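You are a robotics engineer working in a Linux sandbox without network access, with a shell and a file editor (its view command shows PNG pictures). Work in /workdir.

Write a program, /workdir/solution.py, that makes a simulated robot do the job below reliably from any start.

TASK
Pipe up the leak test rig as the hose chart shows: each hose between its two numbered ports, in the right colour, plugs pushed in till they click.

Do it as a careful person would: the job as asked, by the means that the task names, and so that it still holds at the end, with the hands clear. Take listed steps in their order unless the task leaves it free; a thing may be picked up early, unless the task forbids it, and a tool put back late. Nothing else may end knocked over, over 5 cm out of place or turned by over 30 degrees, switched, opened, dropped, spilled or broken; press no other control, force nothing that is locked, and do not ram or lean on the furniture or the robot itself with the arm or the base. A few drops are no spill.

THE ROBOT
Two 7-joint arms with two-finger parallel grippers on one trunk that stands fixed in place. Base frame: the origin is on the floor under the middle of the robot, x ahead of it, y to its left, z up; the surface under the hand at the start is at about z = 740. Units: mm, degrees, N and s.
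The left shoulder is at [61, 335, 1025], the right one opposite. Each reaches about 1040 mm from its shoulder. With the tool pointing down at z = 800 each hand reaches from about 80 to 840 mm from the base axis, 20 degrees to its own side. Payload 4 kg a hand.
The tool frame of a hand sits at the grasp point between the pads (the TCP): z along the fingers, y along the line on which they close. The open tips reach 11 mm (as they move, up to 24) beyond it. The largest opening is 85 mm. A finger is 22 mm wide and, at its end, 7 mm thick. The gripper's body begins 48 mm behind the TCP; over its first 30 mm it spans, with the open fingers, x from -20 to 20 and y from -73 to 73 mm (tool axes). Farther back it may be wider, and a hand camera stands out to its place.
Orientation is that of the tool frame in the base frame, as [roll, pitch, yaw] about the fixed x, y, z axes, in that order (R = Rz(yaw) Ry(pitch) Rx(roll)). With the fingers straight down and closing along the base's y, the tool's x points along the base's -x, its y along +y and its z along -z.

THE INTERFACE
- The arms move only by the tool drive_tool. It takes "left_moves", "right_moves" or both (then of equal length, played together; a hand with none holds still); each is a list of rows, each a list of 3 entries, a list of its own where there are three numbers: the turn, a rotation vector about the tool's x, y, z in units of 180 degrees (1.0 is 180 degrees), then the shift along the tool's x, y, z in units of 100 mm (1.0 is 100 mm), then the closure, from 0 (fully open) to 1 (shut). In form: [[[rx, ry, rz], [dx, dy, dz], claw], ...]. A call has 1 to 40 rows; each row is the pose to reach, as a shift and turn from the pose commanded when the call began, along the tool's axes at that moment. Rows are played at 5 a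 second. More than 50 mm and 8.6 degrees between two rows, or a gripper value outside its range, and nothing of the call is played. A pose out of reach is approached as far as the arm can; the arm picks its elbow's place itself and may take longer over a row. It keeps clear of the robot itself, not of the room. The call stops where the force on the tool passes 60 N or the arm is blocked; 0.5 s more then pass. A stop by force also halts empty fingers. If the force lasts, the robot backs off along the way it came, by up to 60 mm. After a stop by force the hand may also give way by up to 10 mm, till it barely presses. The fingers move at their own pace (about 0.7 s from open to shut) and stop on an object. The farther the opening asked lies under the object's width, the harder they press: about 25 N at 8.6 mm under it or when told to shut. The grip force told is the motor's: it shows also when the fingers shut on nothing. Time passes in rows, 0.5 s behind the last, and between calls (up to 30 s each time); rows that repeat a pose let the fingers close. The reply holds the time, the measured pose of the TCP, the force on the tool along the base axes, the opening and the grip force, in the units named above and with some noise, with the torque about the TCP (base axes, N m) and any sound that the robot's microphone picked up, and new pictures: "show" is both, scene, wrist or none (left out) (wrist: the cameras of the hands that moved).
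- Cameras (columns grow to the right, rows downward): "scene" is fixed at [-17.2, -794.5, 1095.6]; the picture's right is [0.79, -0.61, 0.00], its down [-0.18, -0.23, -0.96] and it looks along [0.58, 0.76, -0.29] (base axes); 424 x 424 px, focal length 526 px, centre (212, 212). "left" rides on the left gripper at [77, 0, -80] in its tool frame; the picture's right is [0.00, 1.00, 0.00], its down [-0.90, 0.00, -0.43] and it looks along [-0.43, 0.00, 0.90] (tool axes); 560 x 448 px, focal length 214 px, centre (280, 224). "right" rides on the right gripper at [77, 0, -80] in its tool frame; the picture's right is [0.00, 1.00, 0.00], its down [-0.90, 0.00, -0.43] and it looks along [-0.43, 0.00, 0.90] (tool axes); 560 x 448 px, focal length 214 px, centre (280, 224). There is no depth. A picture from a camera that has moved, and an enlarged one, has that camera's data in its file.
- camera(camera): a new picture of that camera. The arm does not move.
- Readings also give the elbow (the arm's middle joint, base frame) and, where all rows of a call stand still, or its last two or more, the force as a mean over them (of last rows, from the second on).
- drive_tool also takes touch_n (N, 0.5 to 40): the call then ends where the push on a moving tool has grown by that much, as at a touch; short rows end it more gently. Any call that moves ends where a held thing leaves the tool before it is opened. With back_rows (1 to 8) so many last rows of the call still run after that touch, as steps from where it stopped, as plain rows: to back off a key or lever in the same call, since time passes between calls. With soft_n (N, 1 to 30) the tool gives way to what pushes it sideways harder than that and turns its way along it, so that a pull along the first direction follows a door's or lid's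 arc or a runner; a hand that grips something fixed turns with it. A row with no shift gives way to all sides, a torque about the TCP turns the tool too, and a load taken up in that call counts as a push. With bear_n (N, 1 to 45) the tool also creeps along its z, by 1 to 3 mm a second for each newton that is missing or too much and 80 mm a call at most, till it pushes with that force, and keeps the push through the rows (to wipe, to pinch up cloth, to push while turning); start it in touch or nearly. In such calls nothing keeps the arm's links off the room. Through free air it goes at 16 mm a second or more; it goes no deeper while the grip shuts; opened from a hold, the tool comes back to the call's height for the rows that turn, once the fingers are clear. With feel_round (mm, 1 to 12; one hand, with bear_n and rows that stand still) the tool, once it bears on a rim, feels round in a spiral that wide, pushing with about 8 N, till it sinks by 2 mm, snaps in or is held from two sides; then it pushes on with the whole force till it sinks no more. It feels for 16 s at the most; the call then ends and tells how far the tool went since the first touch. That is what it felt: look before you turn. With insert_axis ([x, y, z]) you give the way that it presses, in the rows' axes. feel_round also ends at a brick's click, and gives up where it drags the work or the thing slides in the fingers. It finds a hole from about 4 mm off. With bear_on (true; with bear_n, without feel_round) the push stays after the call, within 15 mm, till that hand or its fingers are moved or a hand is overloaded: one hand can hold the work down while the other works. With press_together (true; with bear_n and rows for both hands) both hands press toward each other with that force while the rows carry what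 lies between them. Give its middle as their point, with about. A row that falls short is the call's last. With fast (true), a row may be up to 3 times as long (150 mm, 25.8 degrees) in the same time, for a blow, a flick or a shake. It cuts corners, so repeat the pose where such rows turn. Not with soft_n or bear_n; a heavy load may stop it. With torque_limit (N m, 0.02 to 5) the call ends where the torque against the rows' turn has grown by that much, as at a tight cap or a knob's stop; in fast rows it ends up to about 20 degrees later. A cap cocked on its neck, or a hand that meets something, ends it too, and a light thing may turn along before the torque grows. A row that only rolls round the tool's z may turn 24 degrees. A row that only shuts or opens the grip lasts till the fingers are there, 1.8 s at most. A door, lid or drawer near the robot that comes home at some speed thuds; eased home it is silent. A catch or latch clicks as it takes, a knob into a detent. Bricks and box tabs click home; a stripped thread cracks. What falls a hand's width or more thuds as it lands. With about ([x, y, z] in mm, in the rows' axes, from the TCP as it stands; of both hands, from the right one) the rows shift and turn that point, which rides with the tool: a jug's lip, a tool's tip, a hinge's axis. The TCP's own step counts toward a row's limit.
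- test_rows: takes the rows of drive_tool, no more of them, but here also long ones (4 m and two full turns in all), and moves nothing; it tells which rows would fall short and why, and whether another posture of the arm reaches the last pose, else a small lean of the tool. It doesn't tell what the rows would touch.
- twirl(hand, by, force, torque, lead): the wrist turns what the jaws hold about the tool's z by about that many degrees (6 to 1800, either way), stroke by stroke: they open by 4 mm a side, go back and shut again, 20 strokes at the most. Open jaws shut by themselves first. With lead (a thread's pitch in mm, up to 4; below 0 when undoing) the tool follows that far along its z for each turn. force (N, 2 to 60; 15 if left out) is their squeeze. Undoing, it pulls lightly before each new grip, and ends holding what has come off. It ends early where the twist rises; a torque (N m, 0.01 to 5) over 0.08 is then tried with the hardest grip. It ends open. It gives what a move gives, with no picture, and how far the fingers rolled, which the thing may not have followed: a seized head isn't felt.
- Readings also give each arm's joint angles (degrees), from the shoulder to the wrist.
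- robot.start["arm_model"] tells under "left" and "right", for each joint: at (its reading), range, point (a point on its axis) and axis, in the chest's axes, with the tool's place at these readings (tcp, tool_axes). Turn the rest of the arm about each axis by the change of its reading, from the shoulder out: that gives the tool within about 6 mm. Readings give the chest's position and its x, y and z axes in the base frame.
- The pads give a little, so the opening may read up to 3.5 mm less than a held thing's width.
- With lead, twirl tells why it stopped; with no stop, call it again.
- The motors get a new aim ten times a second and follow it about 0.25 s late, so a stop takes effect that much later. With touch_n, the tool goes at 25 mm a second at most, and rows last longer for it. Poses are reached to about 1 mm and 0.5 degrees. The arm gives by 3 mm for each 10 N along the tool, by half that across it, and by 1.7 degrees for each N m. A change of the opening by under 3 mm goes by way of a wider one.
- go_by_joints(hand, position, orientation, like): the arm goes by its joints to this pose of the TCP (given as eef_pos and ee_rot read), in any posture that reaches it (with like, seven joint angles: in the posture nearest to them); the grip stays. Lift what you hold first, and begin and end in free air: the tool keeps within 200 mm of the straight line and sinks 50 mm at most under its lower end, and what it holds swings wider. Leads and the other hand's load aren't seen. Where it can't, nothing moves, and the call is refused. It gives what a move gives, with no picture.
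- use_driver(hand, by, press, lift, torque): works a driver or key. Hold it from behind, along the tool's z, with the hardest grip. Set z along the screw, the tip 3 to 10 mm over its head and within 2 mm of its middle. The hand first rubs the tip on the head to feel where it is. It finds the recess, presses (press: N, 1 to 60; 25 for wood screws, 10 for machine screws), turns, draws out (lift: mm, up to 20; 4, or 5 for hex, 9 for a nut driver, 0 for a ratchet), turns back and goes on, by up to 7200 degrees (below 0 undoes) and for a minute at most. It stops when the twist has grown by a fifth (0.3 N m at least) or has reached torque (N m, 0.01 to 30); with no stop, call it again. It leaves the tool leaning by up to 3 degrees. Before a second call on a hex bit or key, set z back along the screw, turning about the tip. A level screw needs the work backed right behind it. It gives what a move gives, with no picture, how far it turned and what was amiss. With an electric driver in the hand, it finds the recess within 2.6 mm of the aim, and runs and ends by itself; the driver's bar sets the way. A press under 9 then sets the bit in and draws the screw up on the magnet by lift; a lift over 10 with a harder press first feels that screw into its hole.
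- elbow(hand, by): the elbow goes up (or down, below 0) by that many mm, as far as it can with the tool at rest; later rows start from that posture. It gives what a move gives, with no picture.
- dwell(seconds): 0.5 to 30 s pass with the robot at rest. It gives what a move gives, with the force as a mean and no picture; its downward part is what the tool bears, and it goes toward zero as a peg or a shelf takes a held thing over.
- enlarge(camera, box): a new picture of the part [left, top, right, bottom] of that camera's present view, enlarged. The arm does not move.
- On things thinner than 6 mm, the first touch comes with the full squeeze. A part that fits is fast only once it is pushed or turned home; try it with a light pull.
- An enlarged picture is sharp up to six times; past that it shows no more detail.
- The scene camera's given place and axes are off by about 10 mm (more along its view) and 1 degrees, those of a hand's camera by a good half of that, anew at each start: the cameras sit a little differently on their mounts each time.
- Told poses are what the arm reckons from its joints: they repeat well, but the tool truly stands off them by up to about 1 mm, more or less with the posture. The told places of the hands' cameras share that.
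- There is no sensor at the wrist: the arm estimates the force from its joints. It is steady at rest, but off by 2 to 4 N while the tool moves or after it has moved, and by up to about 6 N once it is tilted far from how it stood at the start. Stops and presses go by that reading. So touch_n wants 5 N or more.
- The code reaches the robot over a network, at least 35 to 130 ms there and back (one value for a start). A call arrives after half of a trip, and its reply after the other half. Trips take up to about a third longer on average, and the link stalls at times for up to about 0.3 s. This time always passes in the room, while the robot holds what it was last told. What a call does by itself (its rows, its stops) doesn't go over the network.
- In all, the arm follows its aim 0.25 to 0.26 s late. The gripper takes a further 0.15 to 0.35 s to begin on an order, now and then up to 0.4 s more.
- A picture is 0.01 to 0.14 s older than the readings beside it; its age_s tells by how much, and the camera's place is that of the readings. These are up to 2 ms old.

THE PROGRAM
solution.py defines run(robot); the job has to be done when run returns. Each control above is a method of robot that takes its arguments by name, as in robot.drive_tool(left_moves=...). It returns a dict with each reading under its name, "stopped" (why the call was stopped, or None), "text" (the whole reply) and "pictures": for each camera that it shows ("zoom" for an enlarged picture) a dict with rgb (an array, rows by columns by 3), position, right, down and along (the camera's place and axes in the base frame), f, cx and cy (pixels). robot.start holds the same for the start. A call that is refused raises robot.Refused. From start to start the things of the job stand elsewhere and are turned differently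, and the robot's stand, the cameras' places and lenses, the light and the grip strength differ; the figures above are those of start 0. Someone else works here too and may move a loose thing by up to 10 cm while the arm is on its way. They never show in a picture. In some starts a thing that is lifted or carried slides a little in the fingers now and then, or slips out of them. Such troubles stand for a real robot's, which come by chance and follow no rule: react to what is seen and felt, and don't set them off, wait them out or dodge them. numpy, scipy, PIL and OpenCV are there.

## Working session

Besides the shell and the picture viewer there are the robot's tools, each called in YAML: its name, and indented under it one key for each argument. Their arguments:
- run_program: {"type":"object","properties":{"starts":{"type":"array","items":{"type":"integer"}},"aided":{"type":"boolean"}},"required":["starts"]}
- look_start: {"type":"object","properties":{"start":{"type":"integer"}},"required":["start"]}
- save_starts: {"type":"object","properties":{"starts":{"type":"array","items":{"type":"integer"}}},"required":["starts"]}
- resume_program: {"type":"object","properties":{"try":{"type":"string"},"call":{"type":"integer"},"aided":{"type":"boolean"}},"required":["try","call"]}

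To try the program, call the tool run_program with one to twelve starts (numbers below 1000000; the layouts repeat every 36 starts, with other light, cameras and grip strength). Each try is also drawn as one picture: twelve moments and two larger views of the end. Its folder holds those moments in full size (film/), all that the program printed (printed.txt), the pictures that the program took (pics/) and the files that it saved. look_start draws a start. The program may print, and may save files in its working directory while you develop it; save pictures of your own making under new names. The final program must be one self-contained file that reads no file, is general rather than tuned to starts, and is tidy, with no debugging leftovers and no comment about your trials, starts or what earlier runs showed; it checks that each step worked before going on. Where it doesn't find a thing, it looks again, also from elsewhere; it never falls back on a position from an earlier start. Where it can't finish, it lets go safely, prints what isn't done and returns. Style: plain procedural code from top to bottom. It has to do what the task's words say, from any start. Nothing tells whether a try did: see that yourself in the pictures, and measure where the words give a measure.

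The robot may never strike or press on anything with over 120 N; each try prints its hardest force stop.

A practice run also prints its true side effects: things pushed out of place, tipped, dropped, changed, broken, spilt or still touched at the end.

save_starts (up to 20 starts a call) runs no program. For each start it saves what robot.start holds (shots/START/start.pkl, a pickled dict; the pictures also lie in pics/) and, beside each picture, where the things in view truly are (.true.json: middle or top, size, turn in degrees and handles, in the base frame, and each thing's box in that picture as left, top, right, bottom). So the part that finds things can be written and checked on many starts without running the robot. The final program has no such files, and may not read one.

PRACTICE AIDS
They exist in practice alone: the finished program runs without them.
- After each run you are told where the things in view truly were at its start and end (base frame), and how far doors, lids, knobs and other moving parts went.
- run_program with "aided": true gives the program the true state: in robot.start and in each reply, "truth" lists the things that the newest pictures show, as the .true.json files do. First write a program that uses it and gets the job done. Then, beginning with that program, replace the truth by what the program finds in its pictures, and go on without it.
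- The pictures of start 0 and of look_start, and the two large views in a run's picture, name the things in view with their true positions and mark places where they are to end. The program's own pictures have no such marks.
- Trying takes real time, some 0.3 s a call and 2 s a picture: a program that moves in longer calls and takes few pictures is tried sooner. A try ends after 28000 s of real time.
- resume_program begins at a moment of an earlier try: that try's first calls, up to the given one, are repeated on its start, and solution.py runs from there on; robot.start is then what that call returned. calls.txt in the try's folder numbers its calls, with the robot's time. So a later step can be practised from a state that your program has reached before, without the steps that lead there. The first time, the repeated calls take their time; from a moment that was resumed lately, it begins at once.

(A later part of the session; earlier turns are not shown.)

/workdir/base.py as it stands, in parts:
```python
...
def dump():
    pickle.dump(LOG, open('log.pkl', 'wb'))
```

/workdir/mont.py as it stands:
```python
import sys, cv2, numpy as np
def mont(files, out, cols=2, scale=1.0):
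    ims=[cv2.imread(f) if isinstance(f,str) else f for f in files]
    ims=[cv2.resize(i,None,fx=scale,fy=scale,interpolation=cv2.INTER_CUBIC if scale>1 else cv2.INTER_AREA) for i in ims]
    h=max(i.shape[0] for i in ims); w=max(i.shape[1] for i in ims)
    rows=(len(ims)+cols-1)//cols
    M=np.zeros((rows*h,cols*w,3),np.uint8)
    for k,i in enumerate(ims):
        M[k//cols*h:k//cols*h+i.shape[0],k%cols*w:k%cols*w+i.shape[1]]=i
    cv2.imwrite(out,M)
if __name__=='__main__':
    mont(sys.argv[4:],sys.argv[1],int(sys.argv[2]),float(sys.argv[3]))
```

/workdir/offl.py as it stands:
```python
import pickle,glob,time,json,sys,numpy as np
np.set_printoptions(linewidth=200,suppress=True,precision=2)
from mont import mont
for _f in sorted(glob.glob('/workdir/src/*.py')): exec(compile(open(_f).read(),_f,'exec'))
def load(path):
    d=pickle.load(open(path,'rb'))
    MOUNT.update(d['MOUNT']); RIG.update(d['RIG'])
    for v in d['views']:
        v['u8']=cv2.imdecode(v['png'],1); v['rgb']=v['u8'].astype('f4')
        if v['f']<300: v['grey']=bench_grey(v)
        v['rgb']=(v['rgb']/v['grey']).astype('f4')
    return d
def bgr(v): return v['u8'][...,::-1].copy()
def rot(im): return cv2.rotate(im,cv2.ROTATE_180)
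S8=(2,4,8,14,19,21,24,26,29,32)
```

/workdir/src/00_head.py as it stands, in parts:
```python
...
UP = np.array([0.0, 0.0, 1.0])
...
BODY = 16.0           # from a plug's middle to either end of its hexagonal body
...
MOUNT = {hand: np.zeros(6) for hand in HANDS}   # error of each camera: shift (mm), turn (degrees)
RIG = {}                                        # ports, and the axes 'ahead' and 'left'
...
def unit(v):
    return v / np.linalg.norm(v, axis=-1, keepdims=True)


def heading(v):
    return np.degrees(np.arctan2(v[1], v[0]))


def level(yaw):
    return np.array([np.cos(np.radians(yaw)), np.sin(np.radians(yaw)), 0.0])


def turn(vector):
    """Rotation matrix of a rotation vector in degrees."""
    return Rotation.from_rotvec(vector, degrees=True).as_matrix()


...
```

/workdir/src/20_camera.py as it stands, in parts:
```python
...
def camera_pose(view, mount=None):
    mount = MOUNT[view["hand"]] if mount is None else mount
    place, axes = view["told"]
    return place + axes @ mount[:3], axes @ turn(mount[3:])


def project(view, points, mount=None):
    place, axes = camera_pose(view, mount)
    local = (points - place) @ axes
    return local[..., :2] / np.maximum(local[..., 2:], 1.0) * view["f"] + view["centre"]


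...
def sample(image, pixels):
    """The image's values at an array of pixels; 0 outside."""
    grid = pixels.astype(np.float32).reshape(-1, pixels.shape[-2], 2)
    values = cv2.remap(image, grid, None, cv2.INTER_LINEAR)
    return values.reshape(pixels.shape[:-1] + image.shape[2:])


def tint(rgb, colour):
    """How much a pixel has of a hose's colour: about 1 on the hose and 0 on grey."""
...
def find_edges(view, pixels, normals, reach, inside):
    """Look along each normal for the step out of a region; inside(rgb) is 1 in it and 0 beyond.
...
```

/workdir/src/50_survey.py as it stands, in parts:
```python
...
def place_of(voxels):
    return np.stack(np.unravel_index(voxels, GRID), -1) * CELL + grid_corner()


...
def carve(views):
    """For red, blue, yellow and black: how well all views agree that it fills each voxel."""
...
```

View /workdir/v/a.png

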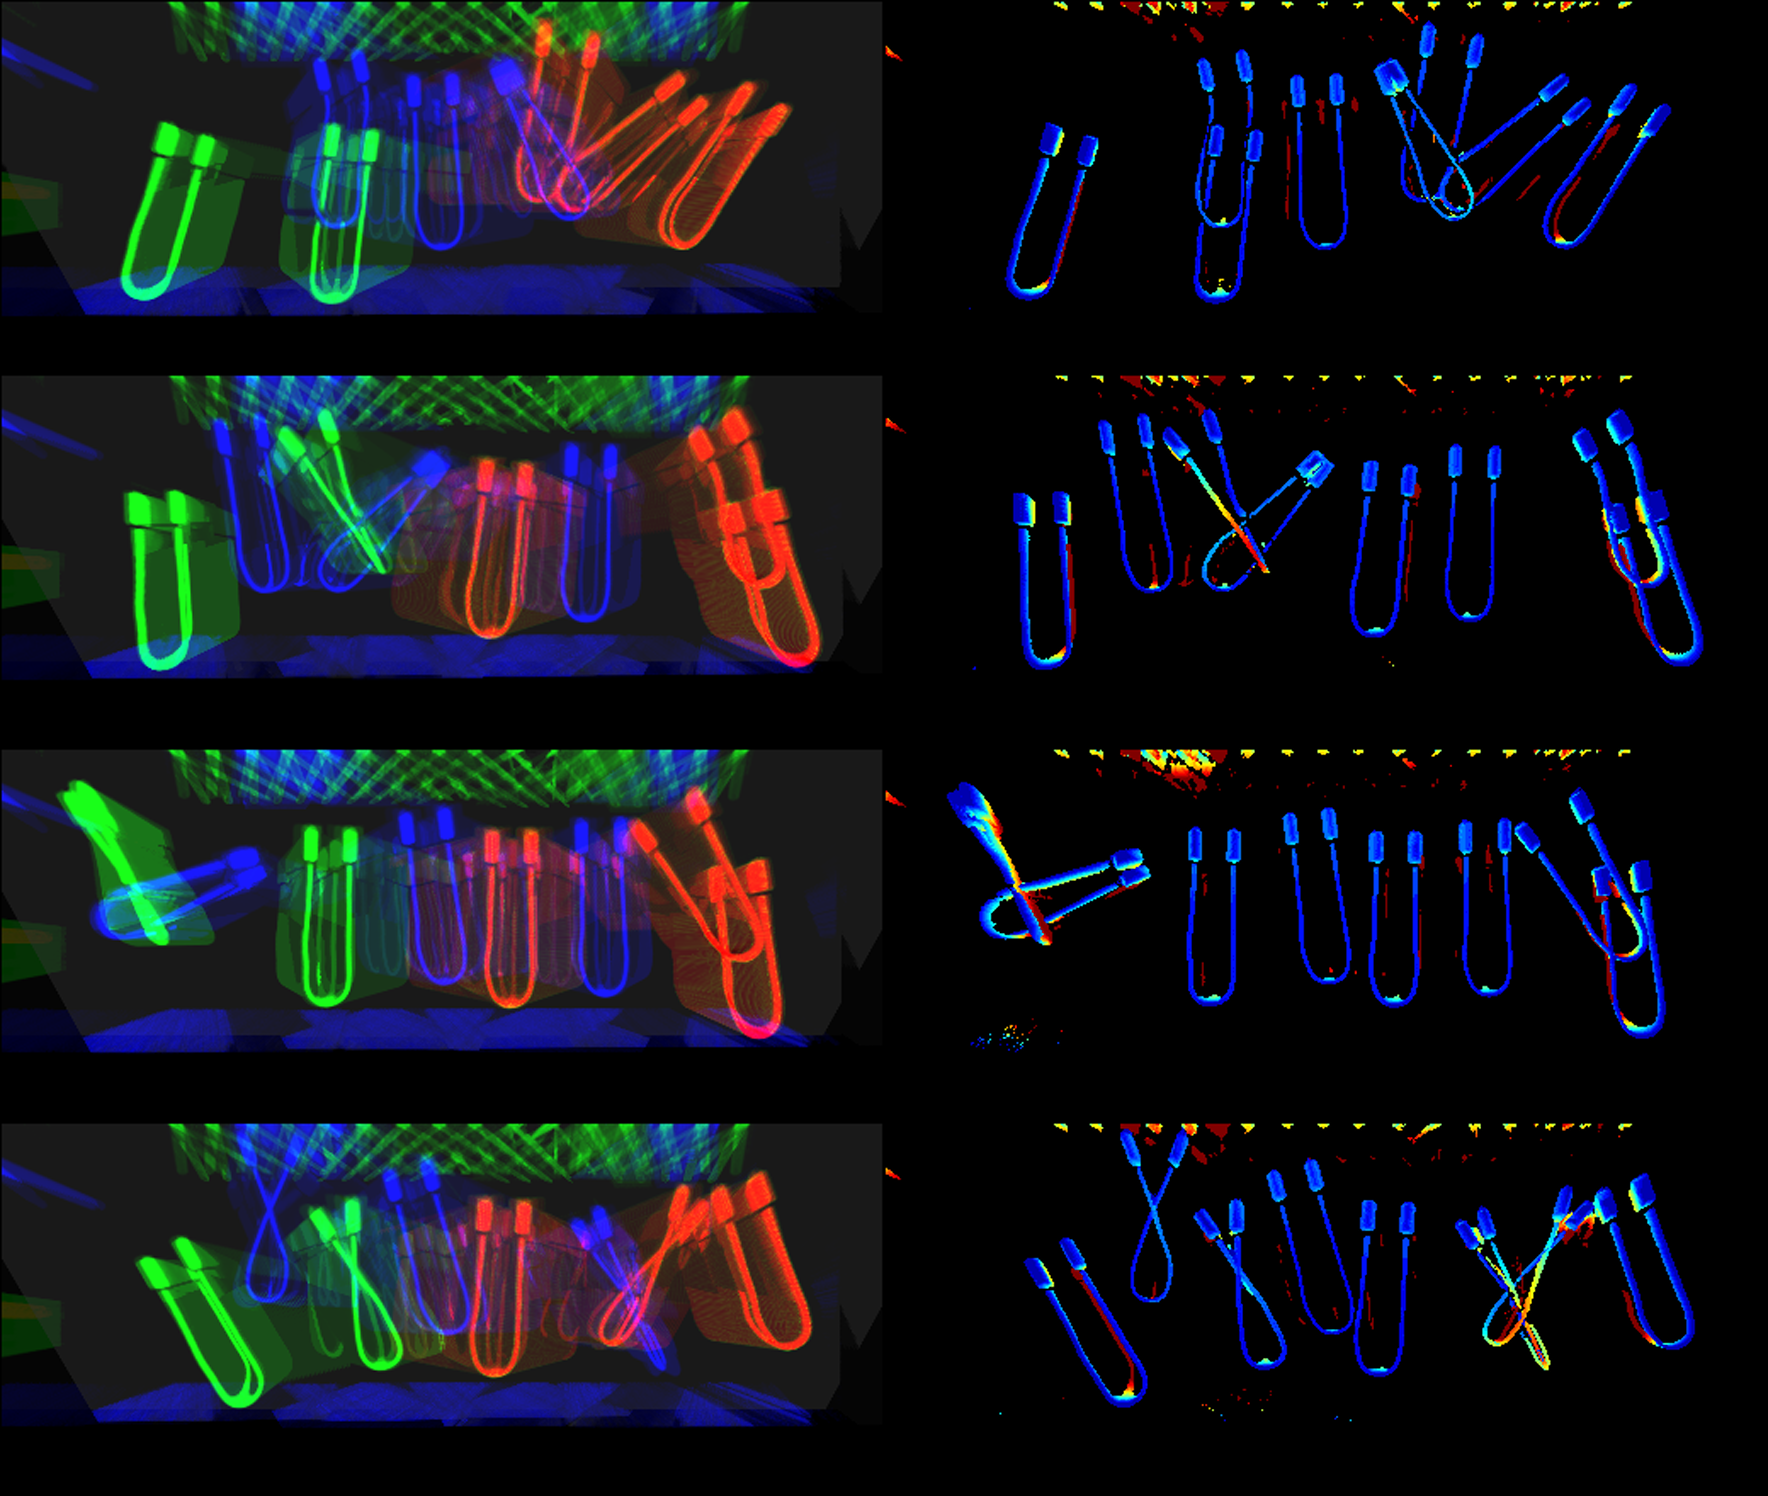

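```bash
cd /workdir && cat > src/52_plugs.py <<'E'


# ---------------------------------------------------------------- plugs

def plug_axes(nose, up=UP):
    """Columns: along the nose, to the side, and up."""
    side = unit(np.cross(up, nose))
    return np.array([nose, side, np.cross(nose, side)]).T


def plug_points(plug, along):
    """Points of a plug's axis, so far ahead of its middle."""
    return plug["middle"] + np.multiply.outer(along, plug["nose"])


def outline_of(view, middle, axes, roll):
    """Points on the edge of a plug's coloured body as the view has it, in the plug's own axes,
    and the outward normals there in the picture."""
    angles = np.radians(np.arange(0, 360, 60) + roll)
    corners = np.array([[end, 8.1 * np.sin(a), 8.1 * np.cos(a)] for end in (-BODY, BODY) for a in angles])
    pixels = project(view, middle + corners @ axes.T)
    hull = cv2.convexHull(pixels.astype(np.float32), returnPoints=False).ravel()
    points, normals = [], []
    for a, b in zip(hull, np.roll(hull, -1)):
        parts = np.linspace(0.1, 0.9, 9) if a // 6 != b // 6 else np.array([0.3, 0.7])
        points += [corners[a] + part * (corners[b] - corners[a]) for part in parts]
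        normals += [unit(pixels[b] - pixels[a] + 1e-6)[::-1] * [1, -1]] * len(parts)
    points, normals = np.array(points), np.array(normals)
    eye = (camera_pose(view)[0] - middle) @ axes
    across = unit(np.cross([1, 0, 0], eye))
    clear = (points[:, 0] > -BODY + 0.1) | (np.abs(points @ across) > 5.5) | (eye[0] > -BODY)
    points, normals = points[clear], normals[clear]
    if eye[0] < -BODY - 10:
        arc = np.radians([-50, -25, 0, 25, 50])[:, None]
        spokes = np.cos(arc) * np.cross(across, [1, 0, 0]) + np.sin(arc) * across
        base, inner = ([-BODY, 0, 0] + radius * spokes for radius in (4.9, 3.9))
        ends = project(view, middle + np.array([base, inner - [0.5, 0, 0]]) @ axes.T)
        points, normals = np.r_[points, base], np.r_[normals, unit(ends[1] - ends[0])]
    return points, normals


def edge_sightings(view, plug, axes, reach):
    """Where the view shows the edges of a plug, within reach (mm) of where they are expected."""
    points, normals = outline_of(view, plug["middle"], axes, plug.get("roll", 0))
    pixels = project(view, plug["middle"] + points @ axes.T)
    place, camera = camera_pose(view)
    scale = view["f"] / max((plug["middle"] - place) @ camera[:, 2], 1)
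    core = tint(sample(view["rgb"], project(view, plug_points(plug, np.arange(-12, 13, 3.0)))), plug["colour"])
    full = max(np.percentile(core, 70), 0.3)
    offsets, seen = find_edges(view, pixels, normals, max(1.5, reach * scale),
                               lambda rgb: tint(rgb, plug["colour"]) / full * 1.3)
    return view, points[seen], normals[seen], (pixels + offsets[:, None] * normals)[seen], len(points)


def fit_plug(views, plug, reaches=(3.0, 1.5), up=UP, doubt=(4, 4, 4, 12, 12)):
    """Fit a plug's body to its edges in the views. The doubt about the first guess is given along,
    across and up in mm, and for pitch and yaw in degrees. 'support' is the share of edges that fit."""
    first, frame = plug["middle"], plug_axes(plug["nose"], up)

    def pose(x):
        return first + frame @ x[:3], frame @ turn([0, x[3], x[4]])

    def misfit(x):
        middle, axes = pose(x)
        gaps = [np.sum((project(view, middle + points @ axes.T) - pixels) * normals, axis=1)
                / (0.25 + view["f"] / 4000) for view, points, normals, pixels, _ in sightings]
        return np.concatenate(gaps + [x / doubt])

    x = np.zeros(5)
    for reach in reaches:
        sightings = [edge_sightings(view, plug, pose(x)[1], reach) for view in views]
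        fit = least_squares(misfit, x, loss="cauchy", f_scale=2.0, max_nfev=12)
        x = fit.x
        plug = dict(plug, middle=pose(x)[0], nose=pose(x)[1][:, 0])
    expected = sum(sighting[4] for sighting in sightings)
    return dict(plug, support=np.sum(np.abs(fit.fun[:-5]) < 2.5) / max(expected, 1))


def views_of(views, point):
    """The views that show a point clear of the picture's edge and of the fingers."""
    return [view for view in views if np.all(np.abs(project(view, point) - [280, 132]) < [265, 120])]


def plug_guesses(volumes, colour):
    """Poses at which the voxels look like a plug with its cone and hose; the likeliest first."""
    own, black = volumes[colour], volumes["black"]
    solid = ndimage.uniform_filter(own, (4, 4, 1))
    solid[np.nonzero(np.arange(GRID[0]) * CELL[0] > 424)] = 0
    solid[..., :3] = solid[..., 22:] = 0
    starts = np.flatnonzero(solid > 0.72)
    body = [(own, 1 / 15, t, s) for t in (-13, -7, 0, 7, 13) for s in (-5, 0, 5)]
    marks = body + [(own, -0.4, -20, 0), (black, 0.2, -19, 0), (black, 0.2, -21, 0), (own, 0.15, -28, 0),
                    (own, 0.15, -34, 0), (own, -0.15, 21, -3), (own, -0.15, 21, 3), (own, -0.1, -27, -8),
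                    (own, -0.1, -27, 8), (own, -0.1, 0, -11), (own, -0.1, 0, 11)]
    strides = np.array([GRID[1] * GRID[2], GRID[2], 1])
    best, noses = np.zeros(len(starts)), np.zeros((len(starts), 3))
    for yaw, pitch in itertools.product(range(0, 360, 10), (0, -14, 14, -28, 28, -42)):
        axes = plug_axes(level(yaw) * np.cos(np.radians(pitch)) + UP * np.sin(np.radians(pitch)))
        score = -abs(pitch) / 400
        for volume, weight, along, side in marks:
            offset = int(np.rint(axes @ [along, side, 0] / CELL) @ strides)
            score = score + weight * volume.take(starts + offset, mode="clip")
        noses[score > best] = axes[:, 0]
        best = np.maximum(best, score)
    order = np.argsort(-best)[:np.sum(best > 0.75)]
    return [{"colour": colour, "middle": middle, "nose": nose, "score": score}
            for middle, nose, score in zip(place_of(starts[order]), noses[order], best[order])]


def overlap(plug, other):
    """Whether two plugs would take up the same room."""
    along = np.array([-20.0, -12, -4, 4, 12])
    gaps = plug_points(plug, along)[:, None] - plug_points(other, along)
    return np.sum(np.linalg.norm(gaps * [1, 1, 0.6], axis=-1).min(1) < 9) >= 2


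def loose_plugs(views, volumes, colour, seated, count):
    """Up to count plugs of a colour that lie about."""
    found, tried = [], list(seated)
    guesses = plug_guesses(volumes, colour)
    while guesses and len(tried) < len(seated) + count + 4:
        if tried:
            guesses = [guess for guess in guesses if not overlap(guess, tried[-1])]
        if guesses:
            tried.append(guesses[0])
            plug = fit_plug(views_of(views, guesses[0]["middle"]), guesses[0])
            if not any(overlap(plug, other) for other in found + seated):
                found.append(plug)
    found.sort(key=lambda plug: -plug["score"] - plug["support"])
    return found
E
cat > tr.py <<'E'
from offl import *
def truth(s):
    out=[]
    for cam in ('left','right','scene'):
      for t in json.load(open(f'shots/{s%36}/pics/000_{cam}.true.json'))['things']:
        if t['name'].endswith('plug'):
            n=level(t['yaw']+90); c=np.array(t['centre'])
            if not any(np.linalg.norm(c-o[1])<1 for o in out): out.append((t['name'].split()[0],c,n,t['tilt']))
    return out
def compare(p,T):
    c=p['middle']+3*p['nose']
    T=[t for t in T if t[0]==p['colour']]
    if not T: return None
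    t=min(T,key=lambda t:np.linalg.norm(t[1]-c)); e=(c-t[1])@plug_axes(p['nose'])
    return e,(heading(p['nose'])-heading(t[2])+45)%90-45,t[3]
E
cat > t1.py <<'E'
from tr import *
E=[]
for s in S8:
    d=load(f'runs/008_start{s}/survey.pkl'); T=truth(s)
    views=[d['views'][i] for i in (0,1,2,3,4,6,7,9)]
    t=time.time(); V=carve(views); t1=time.time()
    print('start',s)
    for c,n in (('red',6),('blue',6),('yellow',4)):
        P=loose_plugs(views,V,c,[],n)
        print('  ',c,' '.join(f"{p['score']:.2f}/{p['support']:.2f}" for p in P))
        for p in P[:n]:
            r=compare(p,T)
            if r and np.linalg.norm(r[0])<30:
                E.append([*r[0],r[1]])
                if np.abs(r[0]).max()>2 or abs(r[1])>4: print('      ',p['middle'],r,np.degrees(p['nose'][2]).round(1),p['support'])
    print('  time',t1-t,time.time()-t1)
E=np.array(E); print(len(E),np.median(E,0),E.std(0))
E
python t1.py
```

```text
start 2
   red 1.57/0.83 1.43/0.87 1.49/0.81 1.35/0.94 1.41/0.82 1.33/0.89 1.00/0.37 0.90/0.32 0.86/0.24
   blue 1.55/0.90 1.53/0.82 1.44/0.88 1.41/0.86 1.39/0.50 1.34/0.48 0.90/0.29 0.86/0.24 0.88/0.20
       [661.01 -13.02 750.51] (array([-0.04,  0.76,  2.54]), np.float64(1.8420709533706798), 87) 0.5 0.5
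       [653.24  -1.1  752.07] (array([-0.51, -2.13,  3.13]), np.float64(-5.537539835844321), 86) 1.0 0.47770700636942676
   yellow 1.47/0.80 1.43/0.76 1.46/0.72 1.40/0.66 0.97/0.40 1.02/0.33 0.97/0.28 0.99/0.13
       [570.22 350.05 751.92] (array([ 0.67, -0.23,  5.03]), np.float64(-1.9246594071613146), 90) 19.6 0.6583333333333333
  time 1.4229207038879395 1.4501206874847412
start 4
   red 1.39/0.88 1.35/0.85 1.31/0.89 1.33/0.85 1.28/0.90 1.27/0.89 0.90/0.33 0.84/0.36 0.78/0.26 0.77/0.27
   blue 1.41/0.76 1.34/0.82 1.28/0.87 1.36/0.74 1.43/0.65 1.40/0.63 1.02/0.33 0.85/0.25
       [565.22 -19.4  750.09] (array([-0.42,  0.88,  2.51]), np.float64(-1.460905457612654), 90) 6.8 0.626984126984127
   yellow 1.48/0.60 1.40/0.67 1.25/0.78 1.32/0.71 0.88/0.34 0.96/0.25 0.88/0.14
       [587.84 290.69 749.19] (array([-2.06,  0.95,  1.41]), np.float64(-0.10248153506424984), 90) 2.4 0.66875
  time 1.407008171081543 1.4456582069396973
start 8
   red 1.55/0.92 1.48/0.92 1.51/0.86 1.42/0.92 1.38/0.88 1.41/0.75 1.02/0.44 0.94/0.29 1.01/0.15 0.96/0.20
   blue 1.54/0.79 1.53/0.78 1.41/0.89 1.35/0.87 1.41/0.72 1.49/0.63 1.06/0.41 0.98/0.18
       [633.14 384.23 749.69] (array([-2.86, -0.02,  1.88]), np.float64(-0.7251780486720847), 90) 1.8 0.7857142857142857
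       [634.48 301.61 748.79] (array([-2.53, -0.23,  0.92]), np.float64(-0.6885847831381184), 90) 1.3 0.7834394904458599
       [ 568.19 -148.87  752.37] (array([-0.28, -1.98,  3.52]), np.float64(-0.3602529193002937), 85) 2.7 0.7154471544715447
   yellow 1.38/0.87 1.49/0.75 1.32/0.77 1.47/0.61 0.98/0.27 0.93/0.28
       [663.77 433.45 750.52] (array([-2.24,  0.3 ,  2.93]), np.float64(-1.364995342544816), 90) 4.3 0.8650793650793651
       [683.94 372.79 750.79] (array([-1.92, -0.06,  3.27]), np.float64(-1.2186433812325248), 90) 5.4 0.7716535433070866
       [617.25 217.87 748.92] (array([-2.68, -0.77,  1.06]), np.float64(0.6310025145173341), 90) 1.4 0.6125
  time 1.228658676147461 1.423147439956665
start 14
   red 1.53/0.82 1.49/0.79 1.53/0.64 1.35/0.72 1.40/0.66 1.37/0.58 1.08/0.31 0.99/0.33 0.97/0.26
   blue 1.47/0.91 1.46/0.86 1.52/0.76 1.53/0.75 1.46/0.80 1.55/0.61 0.89/0.33 0.85/0.28 0.89/0.24
       [497.32  24.36 748.71] (array([-2.02,  1.48,  0.79]), np.float64(0.6089030405230957), 90) 0.9 0.9113924050632911
       [473.27 183.75 750.91] (array([-2.57,  1.59,  1.73]), np.float64(-0.41797699109562814), 86) -1.8 0.7531645569620253
       [467.61 220.81 749.96] (array([-3.2 ,  1.3 ,  2.14]), np.float64(0.3996558814649873), 90) 1.6 0.7961783439490446
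   yellow 1.35/0.80 1.47/0.69 1.36/0.76 1.42/0.63 0.92/0.38 0.96/0.27 0.93/0.28
       [532.66 345.   749.97] (array([-2.54, -0.08,  2.38]), np.float64(-0.34395117184998014), 90) 4.2 0.7983870967741935
       [482.73  75.93 749.34] (array([-2.37,  1.16,  1.76]), np.float64(1.81245954302549), 90) 4.5 0.6850393700787402
       [516.03 302.02 750.88] (array([-3.13, -0.21,  3.22]), np.float64(0.39759727260307187), 90) 3.1 0.7619047619047619
       [490.78 116.83 749.92] (array([-2.27,  1.07,  2.32]), np.float64(3.822144460655764), 90) 4.3 0.63125
  time 1.2861425876617432 1.7860546112060547
start 19
   red 1.43/0.82 1.42/0.82 1.42/0.82 1.37/0.82 1.28/0.85 1.28/0.83 0.97/0.33 1.00/0.28 0.92/0.26
   blue 1.39/0.91 1.40/0.84 1.38/0.84 1.42/0.79 1.35/0.85 1.49/0.69 0.96/0.24 0.85/0.23
       [652.98 324.2  748.22] (array([-2.07,  0.1 ,  0.41]), np.float64(0.163822140276082), 90) 2.2 0.6918238993710691
   yellow 1.59/0.79 1.56/0.74 1.34/0.82 1.43/0.64 0.95/0.28 1.04/0.16
       [578.04 384.9  747.77] (array([-2.05,  0.04, -0.08]), np.float64(-0.8070903873754744), 90) 1.7 0.7868852459016393
       [585.4  430.22 747.86] (array([-2.73,  0.25,  0.03]), np.float64(-0.7561686560806038), 90) 1.7 0.7377049180327869
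       [587.93 185.03 749.96] (array([-1.26, -0.17,  2.07]), np.float64(1.1025554787208804), 89) 1.5 0.6446280991735537
  time 1.4228510856628418 1.3613426685333252
start 21
   red 1.49/0.85 1.45/0.84 1.46/0.83 1.37/0.85 1.44/0.50 1.35/0.48 1.25/0.28 1.11/0.41 1.11/0.31
   blue 1.50/0.90 1.51/0.90 1.49/0.86 1.56/0.72 1.32/0.53 1.35/0.47 0.97/0.27 0.94/0.30 0.91/0.16
       [578.26  27.61 750.07] (array([-1.89,  1.2 ,  2.44]), np.float64(5.391312482702432), 90) 4.3 0.525974025974026
       [589.2   38.07 751.98] (array([-0.4 , -3.18,  4.29]), np.float64(-5.753484722041144), 87) 5.0 0.46794871794871795
   yellow 1.61/0.75 1.62/0.69 1.21/0.64 1.27/0.54 0.97/0.36 0.98/0.32 0.92/0.35
       [631.7  153.99 748.84] (array([-1.26,  0.48,  2.11]), np.float64(39.48313554819943), 91) 3.7 0.5401069518716578
  time 1.3098108768463135 1.7193608283996582
start 24
   red 1.54/0.89 1.54/0.84 1.43/0.85 1.45/0.78 1.38/0.83 1.49/0.64 1.21/0.34 1.15/0.38 1.07/0.20
   blue 1.59/0.84 1.52/0.82 1.51/0.79 1.56/0.64 1.31/0.67 1.22/0.66 0.88/0.21 0.88/0.15
       [ 639.3  -143.44  749.13] (array([-2.66,  0.66,  1.27]), np.float64(-0.05944577926827321), 90) 1.4 0.8359375
       [649.04  62.17 749.72] (array([-2.87,  0.9 ,  1.78]), np.float64(0.05296750526121485), 90) 0.6 0.81875
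       [655.01  16.47 749.49] (array([-2.89,  1.2 ,  1.48]), np.float64(0.05420580985544632), 90) -0.2 0.7864583333333334
       [ 640.67 -189.41  749.04] (array([-2.27,  0.63,  1.26]), np.float64(-0.5297169094496752), 90) 2.4 0.64375
       [594.7  245.23 750.4 ] (array([-2.24, -1.17,  2.39]), np.float64(0.4535954252679346), 90) -0.1 0.6688311688311688
       [615.27 253.68 753.98] (array([-0.12, -1.62,  6.66]), np.float64(-1.1525309305106077), 90) 10.5 0.6556291390728477
   yellow 1.53/0.83 1.50/0.62 1.29/0.61 1.35/0.54 1.13/0.19 1.01/0.22
       [629.24 129.32 750.31] (array([-2.64,  1.27,  2.61]), np.float64(1.4607572248002043), 90) 3.0 0.8346456692913385
       [630.3  175.08 749.88] (array([-2.67,  1.01,  2.01]), np.float64(1.221369860347373), 90) 1.4 0.61875
       [679.97 432.54 753.93] (array([-4.18,  0.08,  3.89]), np.float64(-1.0889661341803674), 78) -8.7 0.6062992125984252
       [671.05 446.72 746.94] (array([-0.61,  1.59,  0.33]), np.float64(-10.264397088248316), 91) 6.2 0.544
  time 1.3613865375518799 1.9153571128845215
start 26
   red 1.46/0.75 1.42/0.73 1.37/0.72 1.34/0.66 1.38/0.53 1.34/0.56 1.11/0.24 1.03/0.30 0.99/0.33 0.99/0.30
   blue 1.58/0.77 1.51/0.71 1.55/0.66 1.32/0.80 1.26/0.85 1.47/0.55 1.21/0.30 0.85/0.21
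       [ 612.6  -106.65  751.56] (array([-2.1 , -2.05,  3.8 ]), np.float64(-1.281176056029942), 90) 2.6 0.7131147540983607
       [613.71 247.91 748.16] (array([-2.29,  0.02,  0.2 ]), np.float64(0.1431471815922407), 90) 0.5 0.6625
       [ 618.88 -128.05  748.02] (array([-2.2 , -0.44,  0.05]), np.float64(-0.2743607117798703), 90) 0.3 0.55
   yellow 1.51/0.64 1.43/0.73 1.46/0.69 1.40/0.65 1.01/0.45 0.95/0.34 1.04/0.20
       [576.93 201.16 748.6 ] (array([-2.02, -0.33,  0.87]), np.float64(0.4978872027353063), 90) 3.1 0.6446280991735537
       [571.69 155.92 748.83] (array([-2.34,  0.4 ,  1.02]), np.float64(0.43345774854687136), 90) 2.0 0.6890756302521008
  time 1.3792343139648438 1.6588165760040283
start 29
   red 1.50/0.87 1.46/0.86 1.47/0.83 1.42/0.73 1.40/0.66 1.35/0.70 0.92/0.38 0.95/0.35 0.98/0.31 0.95/0.33
   blue 1.52/0.75 1.37/0.79 1.35/0.81 1.37/0.77 1.31/0.81 1.33/0.74 0.96/0.36
       [ 614.37 -196.41  747.63] (array([-0.43, -0.81,  0.85]), np.float64(-13.64063778788477), 90) 3.6 0.746031746031746
       [713.87 144.56 751.56] (array([-0.5 ,  1.29,  2.2 ]), np.float64(2.3207499836726413), 96) 10.0 0.768
   yellow 1.47/0.77 1.49/0.67 1.40/0.77 1.36/0.73 1.02/0.35 0.96/0.35 0.99/0.23 1.01/0.18
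  time 1.3565309047698975 1.686180591583252
start 32
   red 1.56/0.87 1.61/0.82 1.45/0.86 1.45/0.84 1.31/0.89 1.33/0.86 1.01/0.28 0.94/0.17
   blue 1.60/0.81 1.49/0.92 1.58/0.81 1.50/0.87 1.50/0.81 1.47/0.82 0.89/0.31 0.89/0.27 0.80/0.34 0.79/0.30
       [ 430.34 -163.35  748.52] (array([-2.63, -0.67,  0.53]), np.float64(-0.25086830829157236), 90) 0.1 0.8145161290322581
       [517.75  27.28 748.4 ] (array([-3.26, -0.05,  0.44]), np.float64(-0.013913433909600315), 90) 0.4 0.9177215189873418
       [ 427.82 -209.32  748.49] (array([-3.14, -0.67,  0.56]), np.float64(-0.28200145909373475), 90) 0.6 0.8095238095238095
       [487.79 174.73 748.65] (array([-3.08, -1.25,  0.77]), np.float64(0.8758852451019976), 90) 1.1 0.8742138364779874
       [495.37 220.16 748.65] (array([-2.57, -0.79,  0.71]), np.float64(0.3626763477453707), 90) 0.6 0.8089171974522293
       [515.24 -18.72 748.48] (array([-2.7 , -1.07,  0.54]), np.float64(-0.43785181916940985), 90) 0.5 0.8229166666666666
   yellow 1.30/0.74 1.28/0.75 1.31/0.72 1.30/0.65 0.99/0.38 1.01/0.27 0.96/0.20
       [485.47 286.75 749.33] (array([-2.11, -1.95,  1.57]), np.float64(-0.071497678181899), 90) 2.7 0.7540983606557377
       [499.57 330.61 748.38] (array([-2.32, -1.18,  0.62]), np.float64(-0.8502089655206788), 90) 2.5 0.7154471544715447
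       [458.8  119.54 748.8 ] (array([-2.04, -1.34,  0.86]), np.float64(1.1730035950775957), 90) 0.6 0.6455696202531646
  time 1.3703296184539795 1.2908737659454346
100 [-1.52  0.1   0.92  0.  ] [0.98 0.91 1.19 4.51]
```

```bash
cd /workdir && cat >> offl.py <<'E'
def crop_fit(v,p,half=30,size=200,up=UP,reach=1.5):
    c=project(v,p['middle']); place,cam=camera_pose(v); sc=v['f']/((p['middle']-place)@cam[:,2]); k=size/(2*half*sc)
    M=np.array([[-k,0,size/2+k*c[0]],[0,-k,size/2+k*c[1]]])
    im=cv2.warpAffine(bgr(v),M,(size,size),flags=cv2.INTER_CUBIC)
    ax=plug_axes(p['nose'],up); pts,_=outline_of(v,p['middle'],ax,p.get('roll',0))
    for q in project(v,p['middle']+pts@ax.T): cv2.circle(im,tuple(((M@[*q,1])*16).astype(int)),16,(255,255,255),-1,cv2.LINE_AA,4)
    for q in edge_sightings(v,p,ax,reach)[3]: cv2.circle(im,tuple(((M@[*q,1])*16).astype(int)),16,(0,255,0),-1,cv2.LINE_AA,4)
    return im
E
cat > t1.py <<'E'
from tr import *
ims=[]
for s,c,near in ((32,'blue',[517,27,748]),(14,'yellow',[516,302,750]),(2,'yellow',[570,350,750]),(21,'blue',[589,38,750]),(24,'blue',[615,253,750]),(8,'yellow',[684,372,750])):
    d=load(f'runs/008_start{s}/survey.pkl')
    views=[d['views'][i] for i in (0,1,2,3,4,6,7,9)]
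    V=carve(views); P=loose_plugs(views,V,c,[],6)
    p=min(P[:6],key=lambda p:np.linalg.norm(p['middle']-near))
    row=[crop_fit(v,p,26,260) for v in views_of(views,p['middle'])][:6]
    ims+=row+[row[0]*0]*(6-len(row))
mont(ims,'v/a.png',6)
E
python t1.py
```

```text
(no output)
```

View /workdir/v/a.png

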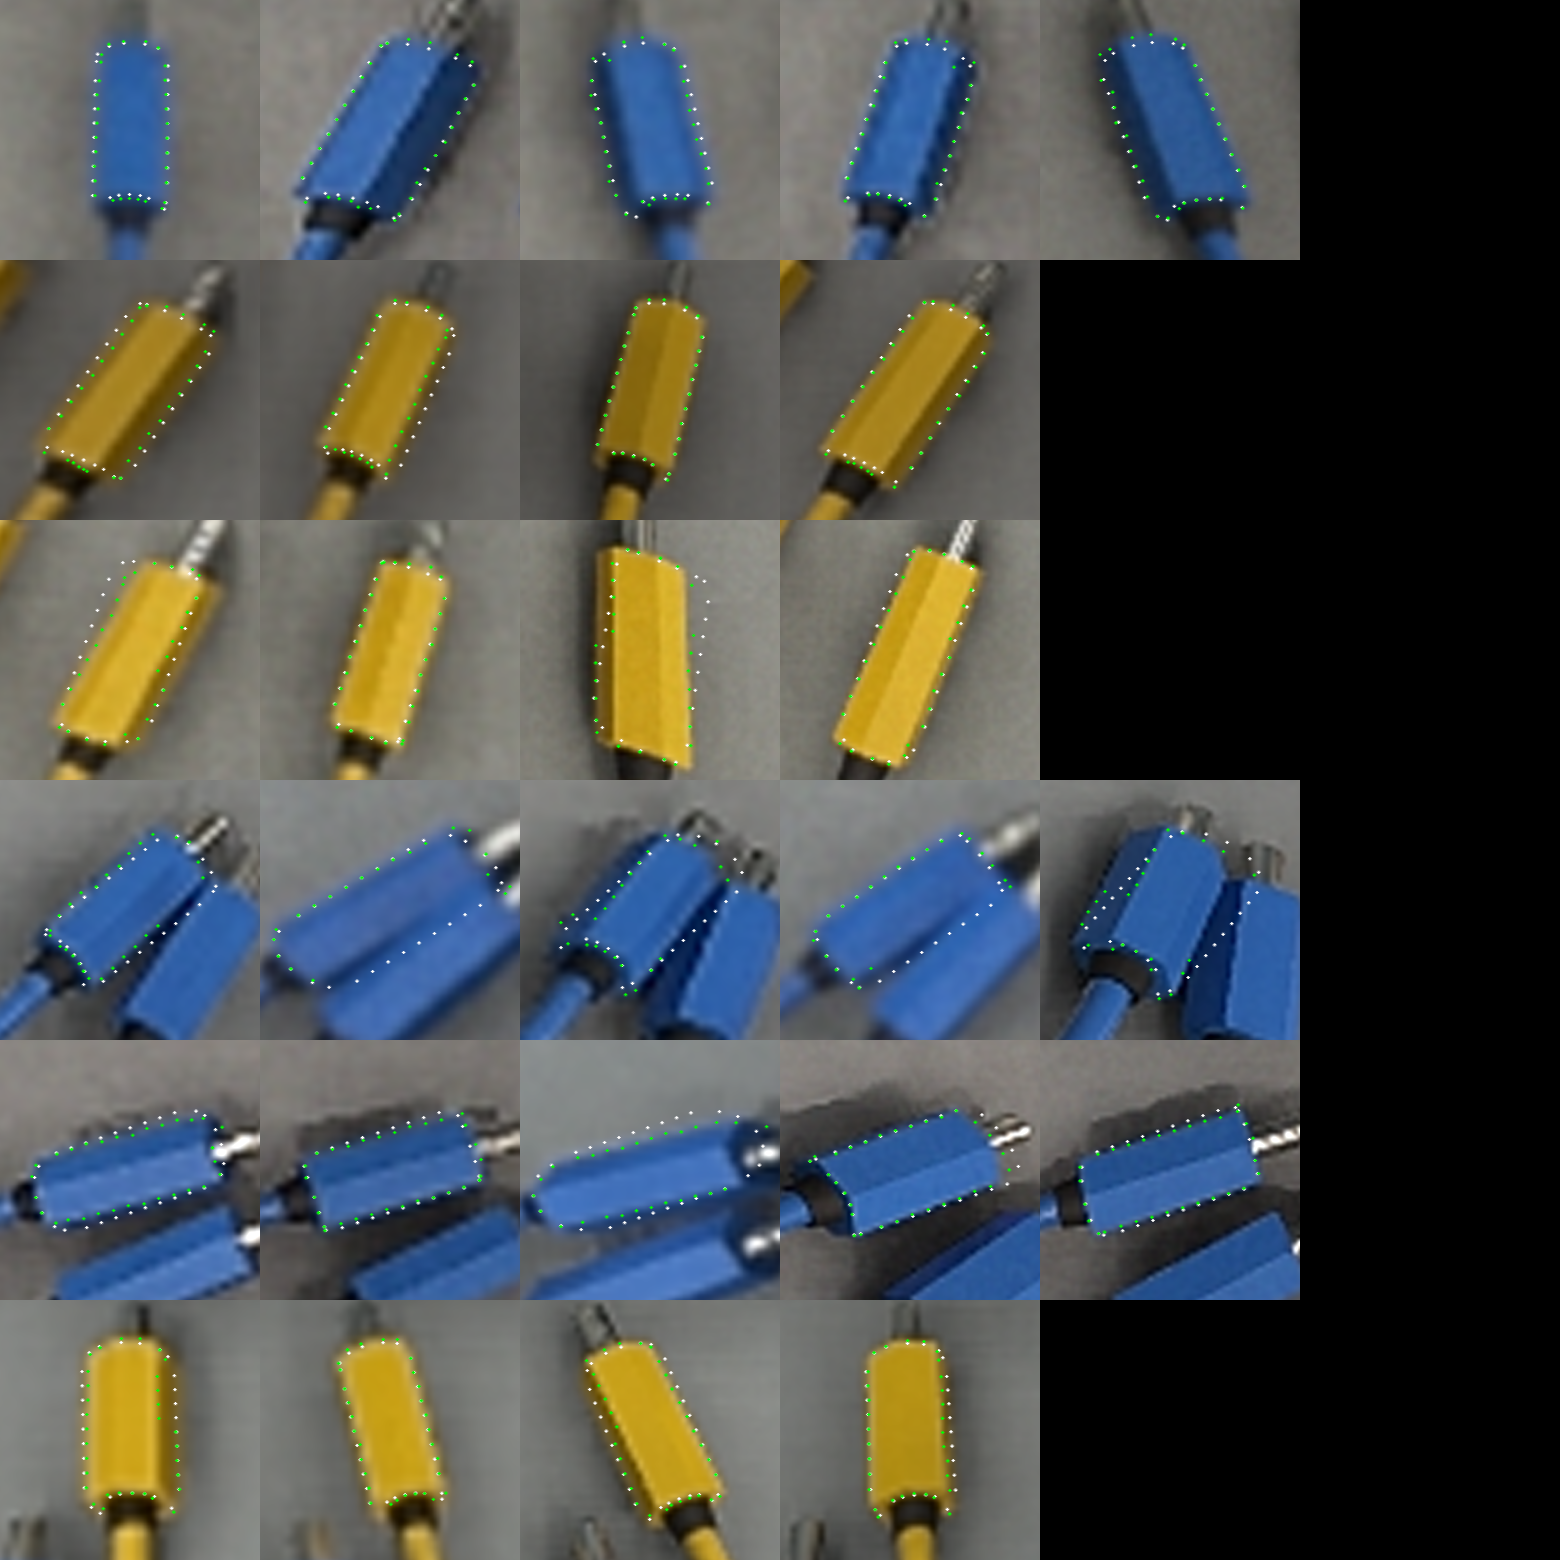

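```bash
cd /workdir && cat > t1.py <<'E'
from tr import *
import offl
data=[]
for s in S8:
    d=load(f'runs/008_start{s}/survey.pkl'); T=truth(s)
    views=[d['views'][i] for i in (0,1,2,3,4,6,7,9)]
    V=carve(views); G=[]
    for c,n in (('blue',6),('yellow',4)):
        g=plug_guesses(V,c); k=[]
        while len(k)<n:
            k.append(g[0]); g=[x for x in g if not overlap(x,k[-1])]
        G+=k
    data.append((s,G))
pickle.dump(data,open('v/guess.pkl','wb'))
E
python t1.py
cat > t2.py <<'E'
from tr import *
import offl
data=pickle.load(open('v/guess.pkl','rb'))
D={s:load(f'runs/008_start{s}/survey.pkl') for s in S8}
def ev(name,fit):
    E=[];R=[];S=[]
    for s,G in data:
        d=D[s]; MOUNT.update(d['MOUNT']); RIG.update(d['RIG']); T=truth(s)
        views=[d['views'][i] for i in (0,1,2,3,4,6,7,9)]; e=[]
        for g in G:
            p=fit(views_of(views,g['middle']),g); r=compare(p,T)
            if abs(r[1])<12: e.append([*r[0],r[1],np.degrees(p['nose'][2])*(r[2]==90)]); S.append(p.get('support',0))
        E+=e; R+=list(e-np.median(e,0))
    E=np.array(E);R=np.array(R)
    print(name,len(E),'med',np.median(E,0),'std',R.std(0),'max',np.abs(R).max(0),'sup',np.percentile(S,[0,10,50]))
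ev('guess',lambda v,g:g)
ev('now',offl.fit_plug)
def mk(eps,mode,lo=0.15,hi=0.85):
  def find_edges(view,pixels,normals,reach,inside):
    steps = np.arange(-reach - 2.5, reach + 2.6, 0.5)
    rgb = sample(view["rgb"], pixels[:, None] + steps[:, None] * normals[:, None])
    rgb = ndimage.gaussian_filter1d(rgb, 1.2, axis=1)
    member = np.clip(inside(rgb), 0, 1)
    if mode==0: slope = np.linalg.norm(rgb[:, 2:] - rgb[:, :-2], axis=-1)[:, 3:-3]
    else:
        m=inside(rgb); slope=np.maximum(m[:,:-2]-m[:,2:],0)[:,3:-3]
    drop = member[:, :-8] - member[:, 8:]
    steps = steps[4:-4]
    worth = slope * np.clip(drop, 0, 0.6) * np.exp(-0.5 * (steps / reach) ** 2)
    best = worth[:, 1:-1].argmax(1) + 1
    each = np.arange(len(best))
    before, peak, after = (slope[each, best + k] for k in (-1, 0, 1))
    shift = np.clip(0.5 * (after - before) / np.maximum(2 * peak - before - after, 1e-6), -1, 1)
    framed = np.all((pixels > reach + 3) & (pixels < np.array([556, 444]) - reach), axis=1)
    return steps[best] + 0.5 * shift, framed & (drop[each, best] > 0.25) & (peak > 0.02)
  def edge_sightings(view, plug, axes, reach):
    points, normals = outline_of(view, plug["middle"], axes, plug.get("roll", 0))
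    pixels = project(view, plug["middle"] + points @ axes.T)
    place, camera = camera_pose(view)
    scale = view["f"] / max((plug["middle"] - place) @ camera[:, 2], 1)
    pur=lambda rgb: tint(rgb,plug['colour'])/(rgb.max(-1)+eps)
    core = pur(sample(view["rgb"], project(view, plug_points(plug, np.arange(-12, 13, 3.0)))))
    full = max(np.percentile(core, 70), 0.3/(1.3+eps))
    offsets, seen = find_edges(view, pixels, normals, max(1.5, reach * scale), lambda rgb: pur(rgb) / full * 1.2)
    return view, points[seen], normals[seen], (pixels + offsets[:, None] * normals)[seen], len(points)
  offl.edge_sightings=edge_sightings
for eps in (0.05,0.3,1.0):
  for mode in (0,1):
    mk(eps,mode); ev(f'eps{eps} m{mode}',offl.fit_plug)
mk(0.3,1); ev('3 rounds',lambda v,g:offl.fit_plug(v,g,(4,2.5,1.5)))
E
python t2.py
```

```text
guess 98 med [-0.83 -0.19  4.   -1.    0.  ] std [0.98 1.57 2.19 3.18 3.57] max [ 3.65  5.29  9.24 10.   13.86] sup [0. 0. 0.]
now 98 med [-1.56  0.1   0.92  0.    1.31] std [0.68 0.73 1.1  1.7  2.57] max [ 2.53  3.59  4.76 10.26 18.58] sup [0.47 0.62 0.76]
eps0.05 m0 98 med [-1.32  0.1   0.81 -0.03  0.98] std [0.67 0.65 0.78 1.59 1.46] max [ 2.17  3.16  3.08 10.89  5.89] sup [0.46 0.59 0.75]
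eps0.05 m1 98 med [-0.94  0.07  1.    0.04  1.2 ] std [1.   0.68 0.92 1.89 2.23] max [3.13 2.38 3.91 9.83 8.52] sup [0.36 0.46 0.58]
eps0.3 m0 98 med [-1.43  0.1   0.86 -0.01  1.27] std [0.68 0.65 0.88 1.67 1.84] max [ 2.34  3.13  4.64 11.05  9.32] sup [0.47 0.62 0.76]
eps0.3 m1 98 med [-1.48  0.08  1.01 -0.    1.41] std [0.9  0.66 0.89 1.95 2.35] max [ 2.38  2.21  3.57 11.02 10.22] sup [0.38 0.52 0.64]
eps1.0 m0 98 med [-1.56  0.1   0.91 -0.02  1.25] std [0.66 0.66 0.86 1.69 1.76] max [ 2.08  2.85  3.78 10.66  7.77] sup [0.47 0.62 0.77]
eps1.0 m1 98 med [-1.84  0.1   1.01  0.04  1.6 ] std [0.75 0.63 0.81 1.67 2.07] max [2.71 2.13 2.14 9.64 6.57] sup [0.46 0.61 0.72]
3 rounds 98 med [-1.45  0.08  1.02  0.09  1.39] std [0.85 0.66 0.88 1.97 2.42] max [ 2.03  2.29  3.32 11.13  8.63] sup [0.4  0.51 0.64]
```

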